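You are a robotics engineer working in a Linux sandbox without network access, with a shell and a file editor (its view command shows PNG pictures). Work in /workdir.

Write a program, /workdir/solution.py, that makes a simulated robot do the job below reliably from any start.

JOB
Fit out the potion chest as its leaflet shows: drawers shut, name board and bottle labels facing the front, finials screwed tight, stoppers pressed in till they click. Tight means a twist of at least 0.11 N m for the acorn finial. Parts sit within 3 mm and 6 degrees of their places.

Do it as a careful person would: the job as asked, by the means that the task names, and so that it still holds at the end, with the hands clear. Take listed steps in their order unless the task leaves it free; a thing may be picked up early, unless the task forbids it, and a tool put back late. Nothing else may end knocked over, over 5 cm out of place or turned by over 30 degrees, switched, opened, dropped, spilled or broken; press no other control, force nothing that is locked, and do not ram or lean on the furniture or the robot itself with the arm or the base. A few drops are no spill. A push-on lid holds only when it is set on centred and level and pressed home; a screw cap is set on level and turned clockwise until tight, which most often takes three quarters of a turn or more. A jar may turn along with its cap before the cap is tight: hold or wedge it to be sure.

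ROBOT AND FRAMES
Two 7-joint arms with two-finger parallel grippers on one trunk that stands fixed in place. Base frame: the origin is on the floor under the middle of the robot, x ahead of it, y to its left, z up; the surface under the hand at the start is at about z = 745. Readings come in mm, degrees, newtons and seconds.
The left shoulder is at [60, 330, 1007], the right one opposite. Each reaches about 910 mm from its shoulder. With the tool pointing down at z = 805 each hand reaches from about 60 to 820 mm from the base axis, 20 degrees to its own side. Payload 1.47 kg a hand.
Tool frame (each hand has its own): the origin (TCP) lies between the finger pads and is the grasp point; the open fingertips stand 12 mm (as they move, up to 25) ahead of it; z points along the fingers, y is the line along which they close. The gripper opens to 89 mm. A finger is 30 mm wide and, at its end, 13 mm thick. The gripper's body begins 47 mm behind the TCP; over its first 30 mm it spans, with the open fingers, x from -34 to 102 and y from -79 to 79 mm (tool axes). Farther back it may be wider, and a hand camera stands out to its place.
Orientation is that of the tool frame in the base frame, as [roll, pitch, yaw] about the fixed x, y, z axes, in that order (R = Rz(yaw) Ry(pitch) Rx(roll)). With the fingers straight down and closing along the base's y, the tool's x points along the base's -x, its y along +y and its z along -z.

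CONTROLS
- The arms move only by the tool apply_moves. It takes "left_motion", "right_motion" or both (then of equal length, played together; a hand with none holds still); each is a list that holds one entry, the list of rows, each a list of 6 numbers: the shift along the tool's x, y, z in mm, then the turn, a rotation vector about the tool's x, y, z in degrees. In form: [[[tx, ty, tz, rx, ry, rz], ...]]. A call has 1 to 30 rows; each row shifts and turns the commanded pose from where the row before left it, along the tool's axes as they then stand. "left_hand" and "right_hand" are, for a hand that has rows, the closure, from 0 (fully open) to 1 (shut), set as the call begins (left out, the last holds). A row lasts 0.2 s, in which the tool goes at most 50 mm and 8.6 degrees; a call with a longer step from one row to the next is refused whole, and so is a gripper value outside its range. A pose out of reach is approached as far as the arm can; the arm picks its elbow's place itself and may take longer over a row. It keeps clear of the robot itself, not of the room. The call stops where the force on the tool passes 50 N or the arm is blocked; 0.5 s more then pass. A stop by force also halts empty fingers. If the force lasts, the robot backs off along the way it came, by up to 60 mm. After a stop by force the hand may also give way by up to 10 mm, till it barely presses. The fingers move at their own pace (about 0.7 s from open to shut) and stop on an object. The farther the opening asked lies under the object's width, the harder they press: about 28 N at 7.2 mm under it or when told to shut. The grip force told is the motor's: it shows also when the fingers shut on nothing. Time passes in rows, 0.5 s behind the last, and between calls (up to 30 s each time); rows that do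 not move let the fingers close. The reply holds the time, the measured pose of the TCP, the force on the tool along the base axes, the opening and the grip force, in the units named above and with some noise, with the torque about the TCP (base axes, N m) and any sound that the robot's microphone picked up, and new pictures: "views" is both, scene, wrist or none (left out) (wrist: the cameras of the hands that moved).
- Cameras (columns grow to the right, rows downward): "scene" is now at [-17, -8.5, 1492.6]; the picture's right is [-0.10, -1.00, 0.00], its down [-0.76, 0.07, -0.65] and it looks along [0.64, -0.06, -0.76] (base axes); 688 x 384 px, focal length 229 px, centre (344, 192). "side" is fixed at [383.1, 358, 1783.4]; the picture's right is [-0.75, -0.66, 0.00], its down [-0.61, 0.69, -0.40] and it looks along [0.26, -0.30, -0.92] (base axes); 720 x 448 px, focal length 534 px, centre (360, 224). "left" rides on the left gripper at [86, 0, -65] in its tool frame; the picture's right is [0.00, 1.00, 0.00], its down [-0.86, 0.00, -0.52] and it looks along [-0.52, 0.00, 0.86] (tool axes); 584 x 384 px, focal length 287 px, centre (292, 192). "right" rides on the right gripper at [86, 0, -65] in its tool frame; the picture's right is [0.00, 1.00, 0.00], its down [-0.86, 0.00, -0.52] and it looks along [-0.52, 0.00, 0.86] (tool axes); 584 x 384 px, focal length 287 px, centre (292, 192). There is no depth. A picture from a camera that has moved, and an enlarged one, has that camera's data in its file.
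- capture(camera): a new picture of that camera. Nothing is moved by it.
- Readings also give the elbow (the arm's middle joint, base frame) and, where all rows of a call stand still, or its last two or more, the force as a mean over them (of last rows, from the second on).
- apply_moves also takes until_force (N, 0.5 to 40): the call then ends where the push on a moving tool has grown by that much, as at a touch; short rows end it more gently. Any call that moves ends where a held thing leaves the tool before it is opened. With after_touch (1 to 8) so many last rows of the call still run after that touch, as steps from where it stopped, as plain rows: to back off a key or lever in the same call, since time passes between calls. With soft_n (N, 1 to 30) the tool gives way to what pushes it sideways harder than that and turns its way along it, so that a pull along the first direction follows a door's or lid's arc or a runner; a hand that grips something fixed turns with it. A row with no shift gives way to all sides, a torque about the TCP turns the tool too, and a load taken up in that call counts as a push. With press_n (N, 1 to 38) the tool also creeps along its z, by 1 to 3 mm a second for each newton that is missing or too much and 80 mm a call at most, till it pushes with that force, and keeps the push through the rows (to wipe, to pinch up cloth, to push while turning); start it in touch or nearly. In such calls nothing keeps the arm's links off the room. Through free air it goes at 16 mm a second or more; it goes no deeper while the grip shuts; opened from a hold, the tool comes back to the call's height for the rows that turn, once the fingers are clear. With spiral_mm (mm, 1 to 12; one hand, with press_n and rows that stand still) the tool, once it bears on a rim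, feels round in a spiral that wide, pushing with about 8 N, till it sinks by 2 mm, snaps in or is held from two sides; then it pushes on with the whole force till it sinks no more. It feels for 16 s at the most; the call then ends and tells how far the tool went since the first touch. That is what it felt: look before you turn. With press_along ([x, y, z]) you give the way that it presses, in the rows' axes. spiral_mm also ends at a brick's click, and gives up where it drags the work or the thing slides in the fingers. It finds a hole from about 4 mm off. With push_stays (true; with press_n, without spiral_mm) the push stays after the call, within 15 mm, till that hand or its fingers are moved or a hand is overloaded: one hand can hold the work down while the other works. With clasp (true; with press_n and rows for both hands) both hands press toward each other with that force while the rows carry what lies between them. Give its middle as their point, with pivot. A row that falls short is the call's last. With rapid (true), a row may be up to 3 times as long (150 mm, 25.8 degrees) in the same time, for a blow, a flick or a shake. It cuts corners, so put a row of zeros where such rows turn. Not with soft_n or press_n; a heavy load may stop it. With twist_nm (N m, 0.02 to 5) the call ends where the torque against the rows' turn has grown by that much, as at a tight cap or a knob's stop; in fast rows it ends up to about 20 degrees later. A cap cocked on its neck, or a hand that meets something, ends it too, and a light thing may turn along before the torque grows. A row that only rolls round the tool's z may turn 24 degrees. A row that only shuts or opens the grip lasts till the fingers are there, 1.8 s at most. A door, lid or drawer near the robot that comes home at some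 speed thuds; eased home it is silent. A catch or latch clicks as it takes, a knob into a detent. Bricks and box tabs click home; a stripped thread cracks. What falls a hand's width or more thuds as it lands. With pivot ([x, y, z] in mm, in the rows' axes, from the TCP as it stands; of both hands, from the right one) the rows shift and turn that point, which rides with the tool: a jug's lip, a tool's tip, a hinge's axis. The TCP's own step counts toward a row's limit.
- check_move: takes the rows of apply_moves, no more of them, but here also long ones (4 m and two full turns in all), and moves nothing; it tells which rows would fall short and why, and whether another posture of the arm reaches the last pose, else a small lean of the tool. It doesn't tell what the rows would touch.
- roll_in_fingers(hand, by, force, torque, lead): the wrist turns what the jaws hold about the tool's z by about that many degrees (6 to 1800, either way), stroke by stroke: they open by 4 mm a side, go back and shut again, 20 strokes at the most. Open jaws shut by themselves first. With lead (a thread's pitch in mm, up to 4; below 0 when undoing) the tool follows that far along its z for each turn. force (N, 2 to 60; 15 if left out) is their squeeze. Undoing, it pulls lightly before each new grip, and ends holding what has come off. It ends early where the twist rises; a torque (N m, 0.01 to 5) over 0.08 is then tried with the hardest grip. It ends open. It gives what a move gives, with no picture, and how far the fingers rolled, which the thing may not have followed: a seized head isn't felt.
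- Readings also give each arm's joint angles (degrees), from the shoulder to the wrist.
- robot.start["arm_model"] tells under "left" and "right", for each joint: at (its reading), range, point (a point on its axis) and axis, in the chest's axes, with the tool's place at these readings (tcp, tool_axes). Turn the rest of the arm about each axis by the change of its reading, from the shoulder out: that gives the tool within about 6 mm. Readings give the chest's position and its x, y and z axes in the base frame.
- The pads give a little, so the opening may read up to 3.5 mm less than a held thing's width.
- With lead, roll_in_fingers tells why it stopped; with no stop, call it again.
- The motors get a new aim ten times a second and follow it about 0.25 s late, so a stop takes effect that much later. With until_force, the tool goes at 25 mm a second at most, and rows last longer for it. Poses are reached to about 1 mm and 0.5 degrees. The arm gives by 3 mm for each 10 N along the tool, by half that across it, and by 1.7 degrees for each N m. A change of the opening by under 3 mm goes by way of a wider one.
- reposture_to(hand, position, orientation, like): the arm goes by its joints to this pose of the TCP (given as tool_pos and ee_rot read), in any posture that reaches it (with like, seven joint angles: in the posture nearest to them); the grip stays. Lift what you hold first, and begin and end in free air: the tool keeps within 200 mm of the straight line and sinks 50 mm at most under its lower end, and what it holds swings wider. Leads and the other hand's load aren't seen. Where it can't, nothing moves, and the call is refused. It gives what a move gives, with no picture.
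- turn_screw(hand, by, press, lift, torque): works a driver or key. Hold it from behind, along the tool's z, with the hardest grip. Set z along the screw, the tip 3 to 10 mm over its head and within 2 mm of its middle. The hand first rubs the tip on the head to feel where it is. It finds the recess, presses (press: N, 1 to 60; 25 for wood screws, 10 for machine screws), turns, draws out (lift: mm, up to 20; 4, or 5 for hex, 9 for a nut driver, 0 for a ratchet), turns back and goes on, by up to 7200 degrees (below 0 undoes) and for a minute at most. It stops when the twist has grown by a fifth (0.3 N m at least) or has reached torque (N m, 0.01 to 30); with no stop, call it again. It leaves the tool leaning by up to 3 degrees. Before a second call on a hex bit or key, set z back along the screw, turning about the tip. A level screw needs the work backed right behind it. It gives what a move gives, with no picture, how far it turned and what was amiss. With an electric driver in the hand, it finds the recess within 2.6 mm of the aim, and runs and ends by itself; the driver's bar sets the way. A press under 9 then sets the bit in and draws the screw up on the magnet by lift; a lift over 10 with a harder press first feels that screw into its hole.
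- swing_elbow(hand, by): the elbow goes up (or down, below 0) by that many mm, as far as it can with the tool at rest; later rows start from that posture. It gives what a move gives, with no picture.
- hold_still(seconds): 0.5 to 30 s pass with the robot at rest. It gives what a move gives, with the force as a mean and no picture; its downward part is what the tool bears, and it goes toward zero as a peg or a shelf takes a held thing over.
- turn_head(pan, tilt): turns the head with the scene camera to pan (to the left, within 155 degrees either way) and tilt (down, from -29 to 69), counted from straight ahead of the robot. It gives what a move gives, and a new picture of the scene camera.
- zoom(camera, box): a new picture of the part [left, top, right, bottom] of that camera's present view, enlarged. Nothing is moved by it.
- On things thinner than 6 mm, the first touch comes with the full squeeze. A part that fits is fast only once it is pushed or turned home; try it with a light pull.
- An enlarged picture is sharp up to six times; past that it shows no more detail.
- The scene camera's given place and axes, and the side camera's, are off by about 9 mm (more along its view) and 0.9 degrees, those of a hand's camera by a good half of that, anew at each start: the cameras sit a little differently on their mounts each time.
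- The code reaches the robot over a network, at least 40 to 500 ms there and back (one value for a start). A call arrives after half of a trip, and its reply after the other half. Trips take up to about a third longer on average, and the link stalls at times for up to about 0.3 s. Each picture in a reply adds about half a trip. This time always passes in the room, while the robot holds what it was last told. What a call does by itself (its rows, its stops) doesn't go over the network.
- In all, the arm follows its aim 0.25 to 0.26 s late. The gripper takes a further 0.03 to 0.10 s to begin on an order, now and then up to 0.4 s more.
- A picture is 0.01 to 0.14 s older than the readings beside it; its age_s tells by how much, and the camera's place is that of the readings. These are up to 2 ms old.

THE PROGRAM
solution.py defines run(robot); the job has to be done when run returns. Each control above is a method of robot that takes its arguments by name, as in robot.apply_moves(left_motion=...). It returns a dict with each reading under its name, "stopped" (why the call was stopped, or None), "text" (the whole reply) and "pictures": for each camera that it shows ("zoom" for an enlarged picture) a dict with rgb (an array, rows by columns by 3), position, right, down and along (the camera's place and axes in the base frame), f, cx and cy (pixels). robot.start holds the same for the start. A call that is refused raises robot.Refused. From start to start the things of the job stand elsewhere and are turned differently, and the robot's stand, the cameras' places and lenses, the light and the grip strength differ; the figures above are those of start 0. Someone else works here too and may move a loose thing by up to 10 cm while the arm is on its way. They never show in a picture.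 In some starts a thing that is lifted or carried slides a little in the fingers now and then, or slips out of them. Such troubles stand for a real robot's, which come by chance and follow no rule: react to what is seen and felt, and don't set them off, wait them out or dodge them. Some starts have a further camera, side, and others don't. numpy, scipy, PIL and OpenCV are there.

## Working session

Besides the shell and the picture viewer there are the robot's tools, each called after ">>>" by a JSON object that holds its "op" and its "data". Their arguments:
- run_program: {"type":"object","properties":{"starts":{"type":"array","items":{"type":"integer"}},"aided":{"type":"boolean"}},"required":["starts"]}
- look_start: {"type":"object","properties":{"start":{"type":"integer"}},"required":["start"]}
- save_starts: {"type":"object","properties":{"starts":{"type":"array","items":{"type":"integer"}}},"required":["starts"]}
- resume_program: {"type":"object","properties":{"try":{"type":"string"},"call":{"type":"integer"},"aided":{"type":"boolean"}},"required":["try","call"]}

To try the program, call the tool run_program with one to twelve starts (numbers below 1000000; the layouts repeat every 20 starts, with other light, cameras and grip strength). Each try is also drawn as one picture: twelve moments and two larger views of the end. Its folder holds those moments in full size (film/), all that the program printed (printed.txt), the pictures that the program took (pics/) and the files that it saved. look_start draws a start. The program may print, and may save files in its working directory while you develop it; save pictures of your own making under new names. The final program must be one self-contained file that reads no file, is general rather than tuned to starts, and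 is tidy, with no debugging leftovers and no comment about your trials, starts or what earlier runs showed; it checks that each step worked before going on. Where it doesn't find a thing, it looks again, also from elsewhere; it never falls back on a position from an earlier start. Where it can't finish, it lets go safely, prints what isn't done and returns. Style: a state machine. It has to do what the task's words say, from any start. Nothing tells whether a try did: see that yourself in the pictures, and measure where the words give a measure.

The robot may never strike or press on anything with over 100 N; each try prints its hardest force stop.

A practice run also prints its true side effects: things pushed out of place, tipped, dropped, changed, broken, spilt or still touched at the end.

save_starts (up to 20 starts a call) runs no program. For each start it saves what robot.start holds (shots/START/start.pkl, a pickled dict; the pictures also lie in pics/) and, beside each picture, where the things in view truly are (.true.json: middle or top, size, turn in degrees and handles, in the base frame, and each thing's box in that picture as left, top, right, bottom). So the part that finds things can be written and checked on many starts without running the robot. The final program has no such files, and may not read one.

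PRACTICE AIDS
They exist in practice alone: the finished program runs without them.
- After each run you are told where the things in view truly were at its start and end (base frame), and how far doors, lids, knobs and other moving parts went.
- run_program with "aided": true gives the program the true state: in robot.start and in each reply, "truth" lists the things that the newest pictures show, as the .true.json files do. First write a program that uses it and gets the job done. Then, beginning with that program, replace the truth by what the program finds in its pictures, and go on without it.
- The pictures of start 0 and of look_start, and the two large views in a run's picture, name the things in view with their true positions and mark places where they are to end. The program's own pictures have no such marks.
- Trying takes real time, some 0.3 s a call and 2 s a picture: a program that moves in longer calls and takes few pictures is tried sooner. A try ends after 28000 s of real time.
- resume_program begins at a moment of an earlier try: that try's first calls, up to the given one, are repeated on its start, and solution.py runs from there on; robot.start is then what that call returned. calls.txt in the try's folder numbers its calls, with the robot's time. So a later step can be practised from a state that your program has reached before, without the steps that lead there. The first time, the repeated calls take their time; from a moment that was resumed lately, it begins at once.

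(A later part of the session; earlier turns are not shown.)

```bash
cd /workdir; cat src/j_job.py
```

```text
# ----------------------------------------------------------------------- job

# For the first pictures: the tool's places, for the left hand, in the base frame.
OVERVIEWS = ((320, 180, 1140), (430, 230, 1140), (240, 160, 1180))
# For a camera's calibration: the last joint's angle, the lean and the distance of each picture.
TOUR = ((-150, 25, 230), (-150, -10, 320), (-75, 0, 210), (0, 0, 260), (75, 20, 230), (150, 0, 210))
# For a search: points in the project board's axes.
SEARCH_POINTS = ((0, 0), (-170, 0), (170, 0), (-170, 110), (170, 110), (-200, -100), (200, -100))
# Where a part that meets a rim is tried next, across its way.
PROBES = [np.zeros(2), *oval(1.3, 1.3, 6), *oval(2.6, 2.6, 8)]

# How far a fit may shift and turn a thing: in the tool's axes, in the chest's and in the base frame.
IN_HAND, SLIDING, SINKING = (2, 0.7, 0.03, 0.1, 0.3, 0.3), (5, 0.7, 5, 0.3, 8, 3), (0.3, 0.7, 5, 0.3, 5, 0.3)
EDGE_ON, FACE_ON = (0.03, 0.7, 0.03, 0.1, 0.03, 0.3), (6, 0.03, 6, 0.03, 8, 0.03)
IN_SEAT, IN_SOCKET, ASKEW = (0.6, 0.6, 0.6, 0.5, 0.5, 5), (2, 2, 0.3, 1, 1, 5), (0.6, 0.6, 0.6, 3, 3, 8)
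AS_SEEN, FROM_AFAR = (20, 20, 1, 0.3, 0.3, 20), (15, 15, 15, 1, 1, 1)
FINIAL_TORQUE, FINIAL_PITCH = 0.17, 1.25
MOST_TROUBLES = 40


class State(Enum):
    SURVEY = auto()
    CALIBRATE = auto()
    SEARCH = auto()
    CHOOSE = auto()
    APPROACH = auto()
    GRASP = auto()
    DRAG = auto()
    LIFT = auto()
    SET_DOWN = auto()
    UNLOAD = auto()
    ALIGN = auto()
    INSERT = auto()
    SLOT = auto()
    SHUT = auto()
    SCREW = auto()
    PRESS = auto()
    CHECK = auto()
    INSPECT = auto()
    RECOVER = auto()
    GIVE_UP = auto()
    FINISH = auto()
    END = auto()


class Job:
    """The state machine: each state is the method of its name, which gives the next state."""

    def __init__(self, robot):
        self.robot, self.scene = robot, Scene()
        self.hands = [Hand(robot, side) for side in ("left", "right")]
        self.hand, self.part, self.plan = self.hands[0], None, None
        self.surveyed, self.calibrated, self.troubles = False, [], 0
        self.onlooker = None    # the hand that last measured the chest from its front
        self.looks = 0          # how many viewpoints the present search has tried

    def run(self, state=State.SURVEY):
        while state is not State.END:
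            try:
                state = getattr(self, state.name.lower())()
            except (Trouble, self.robot.Refused) as trouble:
                print(f"{state.name.lower()}: {trouble}")
                self.troubles += 1
                state = {State.GIVE_UP: State.FINISH, State.FINISH: State.END}.get(
                    state, State.RECOVER if self.troubles < MOST_TROUBLES else State.GIVE_UP)

    # Helpers

    def other(self, hand):
        return self.hands[hand is self.hands[0]]

    def park(self, hand):
        if length(hand.tool[:3, 3] - parking(hand)[:3, 3]) > 20:
            self.hand = hand
            travel(self.scene, hand, parking(hand))

    def use(self, hand):
        """Makes a hand the working one, with the other out of its way."""
        self.park(self.other(hand))
        self.hand = hand

    def look_at(self, point, heading, distance):
        """A view of a point by the working hand, as nearly along a heading as its wrist allows, or None."""
        hand = self.hand
        wrists = sorted(range(-160, 161, 20),
                        key=lambda wrist: abs(wrap(hand.bearing(point) - hand.sign * wrist + 180 - heading)))
        for wrist, lean in product(wrists, (15, 0)):
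            tool = vantage(self.scene, hand, point, wrist, lean, distance)
            if tool is not None:
                travel(self.scene, hand, tool)
                return hand.look()
        return None

    def front_view(self, point, distance):
        """A view of a point of the chest from its front, which also corrects the chest's pose."""
        self.hand.open(FULL_OPENING)
        view = self.look_at(point, yaw_of(self.scene.chest.where) + 90, distance)
        if view is None:
            raise Trouble("the chest cannot be brought into view")
        self.sight_chest(view)
        self.onlooker = self.hand
        return view

    def touch_board(self):
        """The project board's height, felt with the fingertips at a bare spot, or None."""
        scene, hand = self.scene, self.hand
        hand.shut()
        doubts, level, near = 0, None, hand.shoulder + (400, 200 * hand.sign, 0)
        for spot in chain(*(free_spots(scene, near, room)[::3] for room in (60, 42))):
            tool = pointing_down(spot + (fingertip_reach(0) + 20) * UP, hand.bearing(spot) + 90 * hand.sign)
            if effort(scene, hand, [raised(tool, HOVER), tool], 0, scene.obstacles()) < 0.5:
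                travel(scene, hand, raised(tool, HOVER))
                if doubts < 6 and not scene.bare(spot, hand.look()):
                    doubts += 1
                    continue
                free = hand.move(tool, step=5, until_force=TOUCH)
                felt = free and not hand.shift(-45 * UP, step=2, until_force=TOUCH)
                if felt:
                    hand.shift(-0.7 * UP)
                    level = hand.tool[2, 3] - fingertip_reach(0)
                hand.move(raised(tool, HOVER))
                if felt:
                    break
        hand.open(FULL_OPENING)
        return level

    def sight_chest(self, view):
        """Corrects the chest's pose from a view."""
        scene, chest = self.scene, self.scene.chest
        score, where = best_of(scene.fit(chest, scene.resting(chest, chest.where), [view], reach, AS_SEEN, turns=False)
                               for reach in (3, 10))
        if score > PRESENT:
            scene.place(chest, where)
        elif scene.in_sight(chest, view)[1] > 0.1:
            chest.seen = False
            raise Trouble("the chest is not where it was")

    def sight_load(self, view):
        """Corrects, from its own camera's view, how the working hand holds its part."""
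        hand, part = self.hand, self.part
        if part.kind is Kind.NAME_BOARD:
            hand.regard(self.scene.fit(part, part.where, [view], 3, EDGE_ON, hand.tool, turns=False)[1])
            return
        slack = np.add(IN_HAND, (0, 0, 0, 0, 0, 5 * (part.kind is Kind.BOTTLE and hand.grasp.lean < 40)))
        # A small part's size in the picture hardly tells its distance; where it has moved, it has most likely sunk.
        reach, loose, margin = (13, SINKING, -0.1) if part.round and hand.grasp.lean < 25 else (7, SLIDING, 0.1)
        score, where = self.scene.fit_either(part, view, (part.where, 4, slack), (part.where, reach, loose), hand.tool,
                                             margin=margin)
        hand.askew = score < PRESENT / 2
        if hand.askew:
            raise Trouble(f"the {part.name} does not sit in the fingers as it did")
        hand.regard(where)

    def sight_name_board(self):
        """Corrects how the name board hangs over the chest from the head, as its hand's camera sees only its edge."""
        scene, hand, part, chest = self.scene, self.hand, self.part, self.scene.chest
        view = head_view(self.robot, apply(chest.where, (0, 0, 130)), 260)
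        seen = judge(chest.shape, [chest.where], [view], (), 50)[2]
        for reach in (12, 4):
            view.nominal = chest.where @ inverse(seen) @ view.nominal
            score, seen = scene.fit(chest, chest.where, [view], reach, FROM_AFAR, turns=False)
        view.nominal = chest.where @ inverse(seen) @ view.nominal
        pitches = [hand.tool @ pose(turn=(0, pitch, 0)) @ hand.hold for pitch in range(-20, 21, 4)]
        guess = judge(part.shape, pitches, [view], scene.around(part), 0)[2]
        own_score, where = scene.fit(part, guess, [view], 10, FACE_ON, hand.tool, turns=False)
        if score > PRESENT and own_score > LIKELY:
            hand.regard(where)

    def sight_others(self, view):
        """Notes which of the things on the board have left their places."""
        scene = self.scene
        for other in scene.things(self.part, *scene.fittings()):
            agreement, share = scene.in_sight(other, view)
            if share > 0.7 and agreement < 0 and scene.fit(other, other.where, [view], 5, turns=False)[0] < PRESENT:
                scene.update(other, [view], least=SURE)

    def seat(self):
        """The pose that the part in hand is to take; from above, its height is better known by touch than by sight."""
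        in_chest = self.part.seat if self.plan.seat is None else self.plan.seat
        seat, host = self.scene.chest.where @ in_chest, self.part.host
        if self.part.kind is not Kind.DRAWER:
            seat[2, 3] = self.scene.level + in_chest[2, 3]
        if host:
            seat[:2, 3] = apply(host.where, BOTTLE_HEIGHT * UP)[:2]
        return seat

    def tool_for(self, where):
        """The tool's pose that puts the part in hand at a pose."""
        return where @ inverse(self.hand.hold)

    def outside(self):
        """How far out from its seat, along its way, the part is."""
        return (inverse(self.seat()) @ self.part.where)[:3, 3] @ self.part.way

    def let_go(self, rise):
        hand = self.hand
        hand.open(hand.opening + SPARE_OPENING + 2)
        hand.shift(rise * UP)

    def sight_fitting(self, part, view, slack=None, turns=False, least=PRESENT):
        """Corrects the pose of a part that the chest bears; gives whether the view shows it there."""
        chest, out = self.scene.chest.where, np.r_[np.abs(part.way), 0, 0, 0]
        firm, loose = slack or IN_SEAT + 2 * out, 6 * out + (IN_SEAT if part.kind is Kind.DRAWER else ASKEW)
        score, where = self.scene.fit_either(part, view, (chest @ part.seat, 4, firm), (part.where, 7, loose),
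                                             chest, turns)
        if score > least:
            part.in_chest = part.seat
            self.scene.place(part, where)
        return score > least

    # States

    def survey(self):
        """Finds the project board and the things on it, roughly, and feels its height."""
        scene = self.scene
        for x, y, z in OVERVIEWS:
            views = []
            for hand in self.hands:
                tool = pointing_down((x, -y * hand.sign, z), 180)
                hand.reposture(tool, hand.posture(tool))
                views.append(hand.look())
            if scene.find_board(views):
                for least, view, part in product((SURE, LIKELY), views[::-1], [scene.chest] + scene.parts):
                    if not part.seen:
                        scene.update(part, [view], least=least)
            if scene.chest.seen and len(scene.missing()) < 6:
                break
        else:
            print("the chest and its parts were not found")
            return State.GIVE_UP
        levels = []
        for hand in self.hands:
            self.use(hand)
            levels += filter(None, [self.touch_board()])
        if not levels:
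            raise Trouble("the project board was not felt")
        scene.set_level(np.mean(levels) if np.ptp(levels) < 1.5 else min(levels))
        self.surveyed = True
        return State.CALIBRATE

    def calibrate(self):
        """Learns how the next hand's camera sits on its mount."""
        scene = self.scene
        self.use(next(hand for hand in self.hands[::-1] if hand not in self.calibrated))
        point = apply(scene.board.where, (70 * self.hand.sign - 60, 0, 25))
        tools = [vantage(scene, self.hand, point, *stand) for stand in TOUR]
        views = []
        for tool in tools:
            if tool is not None:
                travel(scene, self.hand, tool)
                views.append(self.hand.look())
        scene.calibrate(self.hand.eye, views)
        self.calibrated.append(self.hand)
        return State.CHOOSE

    def search(self):
        """Looks for the things whose places are not known, from one side after the other."""
        scene = self.scene
        lost = [part for part in scene.missing() if part.where is not None]
        points = [part.middle for part in lost[:1]] + [apply(scene.board.where, (u, v, 25)) for u, v in SEARCH_POINTS]
        for part in lost if scene.chest.seen and not self.hand.load else []:
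            seat, part.in_chest = scene.chest.where @ part.seat, None
            if part.tries and length((part.where - seat)[:2, 3]) < 20:
                part.where = part.out(seat, part.short)
                if self.sight_fitting(part, self.front_view(part.middle, 190), least=LIKELY):
                    return State.CHOOSE
        for heading, point in list(product((0, 180, 90, -90), points))[self.looks:]:
            least, self.looks = max(SURE - 0.05 * self.looks, LIKELY), self.looks + 1
            if not self.hand.load:
                self.use(min(self.hands, key=lambda hand: length(hand.shoulder - point) - 100 * (hand is self.hand)))
                self.hand.open(FULL_OPENING)
            view = self.look_at(point, heading, 300)
            for part in scene.missing() if view else []:
                scene.update(part, [view], least=least)
            if not scene.missing():
                return State.CHOOSE
        print("not found:", ", ".join(part.name for part in scene.missing()))
        return State.GIVE_UP

    def choose(self):
        """Picks the leaflet's next part, or the chest where that has to be moved first, and plans for it."""
        scene = self.scene
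        waiting = [part for part in scene.parts if not part.done]
        if len(self.calibrated) < 2:
            return State.CALIBRATE if self.surveyed else State.SURVEY
        if scene.missing():
            return State.SEARCH
        self.looks = 0
        if not waiting:
            return State.INSPECT
        step = [part for part in waiting if part.kind is waiting[0].kind]
        if self.hand.load and self.hand.askew:
            return State.UNLOAD
        if self.hand.load:
            self.part.tries += 1
            if self.part.tries > MOST_TRIES:
                return State.GIVE_UP
            regrasp = self.part.tries % 3 == 0 and self.part.kind is not Kind.NAME_BOARD
            again = not regrasp and plan_part(scene, [self.hand], self.part)
            self.plan = again or plan_rest(scene, self.hand)
            return State.SET_DOWN if self.plan.seat is None else State.ALIGN
        ajar = [part for part in step if part.kind is Kind.DRAWER and part.in_chest is not None]
        if ajar:
            self.part, self.plan = ajar[0], plan_push(scene, self.hands, ajar[0])
        else:
            drag = plan_chest(scene, self.hands) if step[0].kind in (Kind.DRAWER, Kind.NAME_BOARD) else None
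            plans = chain([(scene.chest, drag)], ((part, plan_part(scene, self.hands, part)) for part in step))
            feasible = next((entry for entry in plans if entry[1]), None)
            self.part, self.plan = feasible or make_room(scene, self.hands, step[0])
        self.part.tries += 1
        if not self.plan or self.part.tries > MOST_TRIES:
            print(f"there is no way to fit the {step[0].name}")
            return State.GIVE_UP
        return State.SHUT if ajar else State.APPROACH

    def approach(self):
        """Brings the open hand over the thing, and makes sure that it is still there."""
        scene, part, grasp = self.scene, self.part, self.plan.grasp
        self.use(self.plan.hand)
        hand, expected = self.hand, self.plan.start
        scene.place(part, expected)
        if part.kind is Kind.DRAWER and self.plan.seat is not None and self.onlooker is not hand:
            self.front_view(apply(self.seat(), part.shape.middle), 190)
        room = clearance(scene, expected @ grasp.tool, grasp.width + SPARE_OPENING, scene.obstacles(part))
        hand.open(grasp.width + np.clip(2 * room, SPARE_OPENING, 24))
        travel(scene, hand, raised(expected @ grasp.tool, HOVER))
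        view = hand.look()
        if part.in_chest is not None:
            self.sight_chest(view)
            return State.GRASP
        turns = part.kind in (Kind.DRAWER, Kind.BOTTLE) and grasp in part.grasps
        if not scene.update(part, [view], turns):
            raise Trouble(f"the {part.name} is not where it was")
        self.sight_others(view)
        if part.fallen:
            part.spin_towards(expected)
        elif part.round:
            part.where = upright(part.where[:3, 3], yaw_of(expected))
        elif turns and part.kind is Kind.BOTTLE and apply(inverse(part.where), view.camera[:3, 3])[1] > -25:
            part.spin_towards(spun(expected, 120))      # its label is out of sight: look for it farther on
        shift, turn = difference(expected, part.where)
        in_reach = taking(scene, hand, grasp, part.where, scene.obstacles(part)) < np.inf
        as_planned = length(shift) < 12 and length(turn) < (12 if part.tries < 4 else 45)
        return State.GRASP if in_reach and as_planned and not scene.missing() else State.CHOOSE

    def grasp(self):
        """Lowers the fingers round the thing, centres them and shuts them."""
        scene, hand, part, grasp = self.scene, self.hand, self.part, self.plan.grasp
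        hand.move(raised(part.where @ grasp.tool, HOVER))
        if not hand.move(part.where @ grasp.tool, step=5, until_force=TOUCH):
            raise Trouble(f"the fingers met something on their way down to the {part.name}")
        view = hand.look()
        score, where = scene.fit(part, part.where, [view], 4, turns=False)
        if score > PRESENT:
            scene.place(part, where)
        elif scene.in_sight(part, view)[1] > 0.3:
            part.seen = False
            raise Trouble(f"the {part.name} is not between the fingers")
        hand.settle(part.where @ grasp.tool, 0.7, UP * (not part.fallen))
        hand.shut()
        if abs(hand.opening - grasp.width) > (7 if part.fallen else 4):
            part.seen = False
            raise Trouble(f"the fingers did not shut on the {part.name} as they should")
        hand.take(part)
        if part.round and part.in_chest is not None and self.outside() < part.entry - 2.5:
            return State.SCREW if part.kind is Kind.FINIAL else State.PRESS
        part.in_chest = None
        return State.DRAG if part is scene.chest else State.LIFT

    def drag(self):
        """Slides the chest over the board."""
        scene, hand = self.scene, self.hand
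        arrived = hand.follow([self.tool_for(where) for where in drag_path(scene, self.plan.spot)], until_force=15)
        scene.place(scene.chest, scene.resting(scene.chest, scene.chest.where))
        self.let_go(HOVER)
        self.sight_chest(hand.look())
        self.onlooker = None
        if not arrived:
            raise Trouble("the chest caught on something")
        return State.CHOOSE

    def lift(self):
        """Lifts the part clear, and sees how it is held."""
        if not self.hand.shift(HOVER * UP, step=5, until_force=12):
            raise Trouble(f"the {self.part.name} is stuck")
        if self.plan.grasp.rough:
            return State.UNLOAD
        self.sight_load(self.hand.look())
        return State.SET_DOWN if self.plan.seat is None else State.ALIGN

    def set_down(self):
        """Stands the part on the board, to be taken again another way."""
        scene, hand, part, spot = self.scene, self.hand, self.part, self.plan.spot
        travel(scene, hand, self.tool_for(raised(spot, HOVER)))
        view = hand.look()
        self.sight_load(view)
        self.sight_others(view)
        if not hand.move(self.tool_for(raised(spot, 5)), step=5, until_force=TOUCH):
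            raise Trouble(f"the {part.name} met something on its way down")
        hand.settle(self.tool_for(raised(spot, 3)), 1.0)
        hand.shift(-8 * UP, step=1, until_force=TOUCH)
        scene.place(part, scene.resting(part, part.where))
        self.let_go(HOVER)
        return State.CHOOSE

    def unload(self):
        """Lowers the part, which may hang lower than it did, till it touches a free spot, and lets it settle there."""
        scene, hand, part = self.scene, self.hand, self.part
        goal = self.tool_for((self.plan if self.plan.seat is None else plan_rest(scene, hand)).spot)
        hand.regard(raised(part.where, -50))
        travel(scene, hand, raised(goal, HOVER + 20))
        hand.shift(-200 * UP, step=4, until_force=TOUCH)
        self.let_go(HOVER)
        part.seen = False
        return State.CHOOSE

    def align(self):
        """Carries the part to the chest and lines it up with its seat, measuring both in the same pictures."""
        scene, hand, part = self.scene, self.hand, self.part
        travel(scene, hand, self.tool_for(part.stops(self.seat())[0]))
        for stop in (0, 1):
            view = hand.look()
            if stop == 0 or part.kind is not Kind.DRAWER:
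                self.sight_chest(view)
            if part.kind is Kind.NAME_BOARD:
                self.sight_name_board()
            self.sight_load(view)
            if part.host and not self.sight_fitting(part.host, view, IN_SOCKET):
                raise Trouble(f"the {part.host.name} is not in its socket")
            if stop == 0:
                hand.move(self.tool_for(part.stops(self.seat())[0]))
                if not hand.move(self.tool_for(part.stops(self.seat())[1]), step=5, until_force=TOUCH):
                    raise Trouble(f"the {part.name} met something on its way to the chest")
        return State.SLOT if part.kind is Kind.NAME_BOARD else State.INSERT

    def insert(self):
        """Pushes the part in along its way; where it meets a rim, tries again a little to the side."""
        scene, hand, part, seat = self.scene, self.hand, self.part, self.seat()
        across, hand.sounds = np.array([(1, 0, 0), np.cross(part.way, (1, 0, 0))]), ""
        for probe in PROBES:
            line = seat @ pose(probe @ across)
            hand.settle(self.tool_for(part.out(line, part.entry + 2.5)), 0.45, seat[:3, :3] @ part.way)
            goal = part.out(line, part.short - (0 if part.kind is Kind.DRAWER else 3))
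            hand.move(self.tool_for(goal), step=1.5, until_force=TOUCH + 1)
            if self.outside() < part.entry - 2.5:
                break
            hand.move(self.tool_for(part.out(line, part.entry + 2.5)))
        else:
            raise Trouble(f"the {part.name} does not go in")
        for _ in range(4):
            if self.outside() < part.short + 1.2:
                break
            goal = part.out(part.where, part.short - 2 - self.outside())
            hand.move(self.tool_for(goal), step=1.5, until_force=TOUCH + 1)
        regrasp = part.round and (hand.grasp.lean > 7 or length((hand.grasp.tool - part.grasps[0].tool)[:3, 3]) > 4)
        if self.outside() > part.short + 3.5 and not regrasp:
            raise Trouble(f"the {part.name} sticks on its way in")
        part.in_chest = inverse(scene.chest.where) @ part.where
        if part.round and not regrasp:
            return State.SCREW if part.kind is Kind.FINIAL else State.PRESS
        self.let_go(HOVER)
        if regrasp:
            scene.place(part, part.out(seat, min(self.outside(), part.short + 2.5)))
            return State.CHOOSE
        if part.kind is Kind.BOTTLE:
            return State.CHECK
        self.plan = plan_push(scene, [hand, self.other(hand)], part)
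        return State.SHUT

    def slot(self):
        """Lowers the name board between the posts, swaying it at first so that both of its ends find their slots."""
        hand, part, seat = self.hand, self.part, self.seat()

        def higher_end():
            """An end that rests on a post only tips the board in the fingers, so this is seen rather than felt."""
            self.sight_name_board()
            return apply(inverse(seat) @ part.where, [(-85, 0, 0), (85, 0, 0)])[:, 2].max()

        for sway in (1.4, 2.0, 2.6, 2.0):
            hand.settle(self.tool_for(part.out(seat, part.entry + 2)), 0.45)
            hand.follow([self.tool_for(part.out(seat, part.entry) @ step) for step in swaying(sway)], until_force=10)
            if higher_end() < part.entry - 3:
                break
            hand.shift(10 * UP)
        else:
            raise Trouble("the name board does not go into its slots")
        for _ in range(4):
            hand.move(self.tool_for(part.out(seat, self.outside())), step=1.5)
            hand.move(self.tool_for(part.out(seat, -2)), step=1.5, until_force=7)
            if higher_end() < 4:
                part.in_chest = inverse(self.scene.chest.where) @ part.where
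                self.let_go(HOVER)
                return State.CHECK
        raise Trouble("the name board sticks on its way in")

    def shut(self):
        """Pushes the drawer home by its knob, with the shut fingers."""
        self.use(self.plan.hand)
        scene, hand, part, push, seat = self.scene, self.hand, self.part, self.plan.grasp.tool, self.seat()
        hand.shut()
        travel(scene, hand, raised(self.plan.start, HOVER) @ push)
        if not hand.move(self.plan.start @ push, step=5, until_force=TOUCH):
            raise Trouble(f"the fingers met something before the {part.name}")
        hand.move(part.out(seat, 6) @ push, step=4, until_force=TOUCH + 1)
        hand.move(part.out(seat, -5) @ push, step=1, until_force=TOUCH + 1)
        left = apply(inverse(seat) @ hand.tool @ inverse(push), (0, 0, 0)) @ part.way
        scene.place(part, part.out(seat, left if left > 4 else 0))
        hand.move(part.out(part.where, 12) @ push, step=10)
        hand.shift(HOVER * UP)
        return State.CHECK

    def screw(self):
        """Rolls the finial down its stud till it is so tight that a fresh twist hardly turns it."""
        scene, hand, part = self.scene, self.hand, self.part
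        for _ in range(8):
            rolled = hand.roll(720, force=15, torque=FINIAL_TORQUE, lead=FINIAL_PITCH)
            resists = "torque asked" in hand.stopped
            tight = resists and abs(rolled) < 40
            if tight or hand.stopped and not resists:
                break
        scene.place(part, self.seat())
        hand.shift(50 * UP)
        if not tight:
            raise Trouble(f"the {part.name} does not tighten")
        return State.CHECK

    def press(self):
        """Presses the stopper till it clicks, harder where it does not."""
        hand, part = self.hand, self.part
        for force in (8, 15, 25):
            hand.shift(-10 * UP, step=1, until_force=force)
            clicked = "snap" in hand.sounds or "click" in hand.sounds
            if clicked:
                break
        self.scene.place(part, self.seat())
        self.let_go(45)
        if not clicked and not part.pressed:
            part.pressed = True
            raise Trouble(f"the {part.name} did not click")
        return State.CHECK

    def check(self):
        """Looks from the chest's front whether the part sits in its place."""
        part = self.part
        if not self.sight_fitting(part, self.front_view(part.middle, 190), turns=part.kind is not Kind.DRAWER):
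            part.seen, part.in_chest = False, None
            raise Trouble(f"the {part.name} is not in the chest")
        if not part.seated:
            raise Trouble(f"the {part.name} does not sit in its place")
        part.done = True
        return State.CHOOSE

    def inspect(self):
        """Looks the whole chest over, one half after the other, for a part that has left its place since."""
        scene = self.scene
        for side in (-1, 1):
            view = self.front_view(apply(scene.chest.where, (50 * side, 0, 110)), 240)
            for part in [part for part in scene.parts if side * part.seat[0, 3] >= 0]:
                if not (self.sight_fitting(part, view) and part.seated):
                    self.part, part.done = part, False
                    part.tries += 1
                    return State.CHECK if part.tries <= MOST_TRIES else State.GIVE_UP
        return State.FINISH

    def recover(self):
        """Backs the hand away from what went wrong; it keeps a part that is free to come along."""
        scene, hand = self.scene, self.hand
        part, chest = hand.load, scene.chest
        corners = part and apply(part.where, part.shape.corners)
        if part and part.kind is Kind.DRAWER and gap(chest.where, bounds(chest.shape), corners) < 5:
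            hand.move(self.tool_for(part.out(part.where, part.entry + 8 - self.outside())), step=3, until_force=10)
        if part is chest or part and part.in_chest is not None:
            self.let_go(0)
        elif not part and hand.opening < 80:
            hand.open(hand.opening + 12)
        if clearance(scene, hand.tool, hand.opening, scene.obstacles(hand.load), hand.load, hand.hold) < 30:
            higher, _ = lifted(hand, hand.tool, hand.tool[2, 3] + 60) or (raised(hand.tool, 60), None)
            if not hand.move(higher, step=5, until_force=12):
                self.let_go(60)
        return State.CHOOSE

    def give_up(self):
        """Stands what the working hand still holds on the board."""
        if self.hand.load:
            self.unload()
        return State.FINISH

    def finish(self):
        """Tells what is not done and takes the hands clear."""
        waiting = [part.name for part in self.scene.parts if not part.done]
        print("not done: " + ", ".join(waiting) if waiting else "the chest is fitted out")
        if self.hand.load:
            self.hand.shift(-300 * UP, step=5, until_force=TOUCH)
            self.let_go(HOVER)
        self.park(self.hand)
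        return State.END
```

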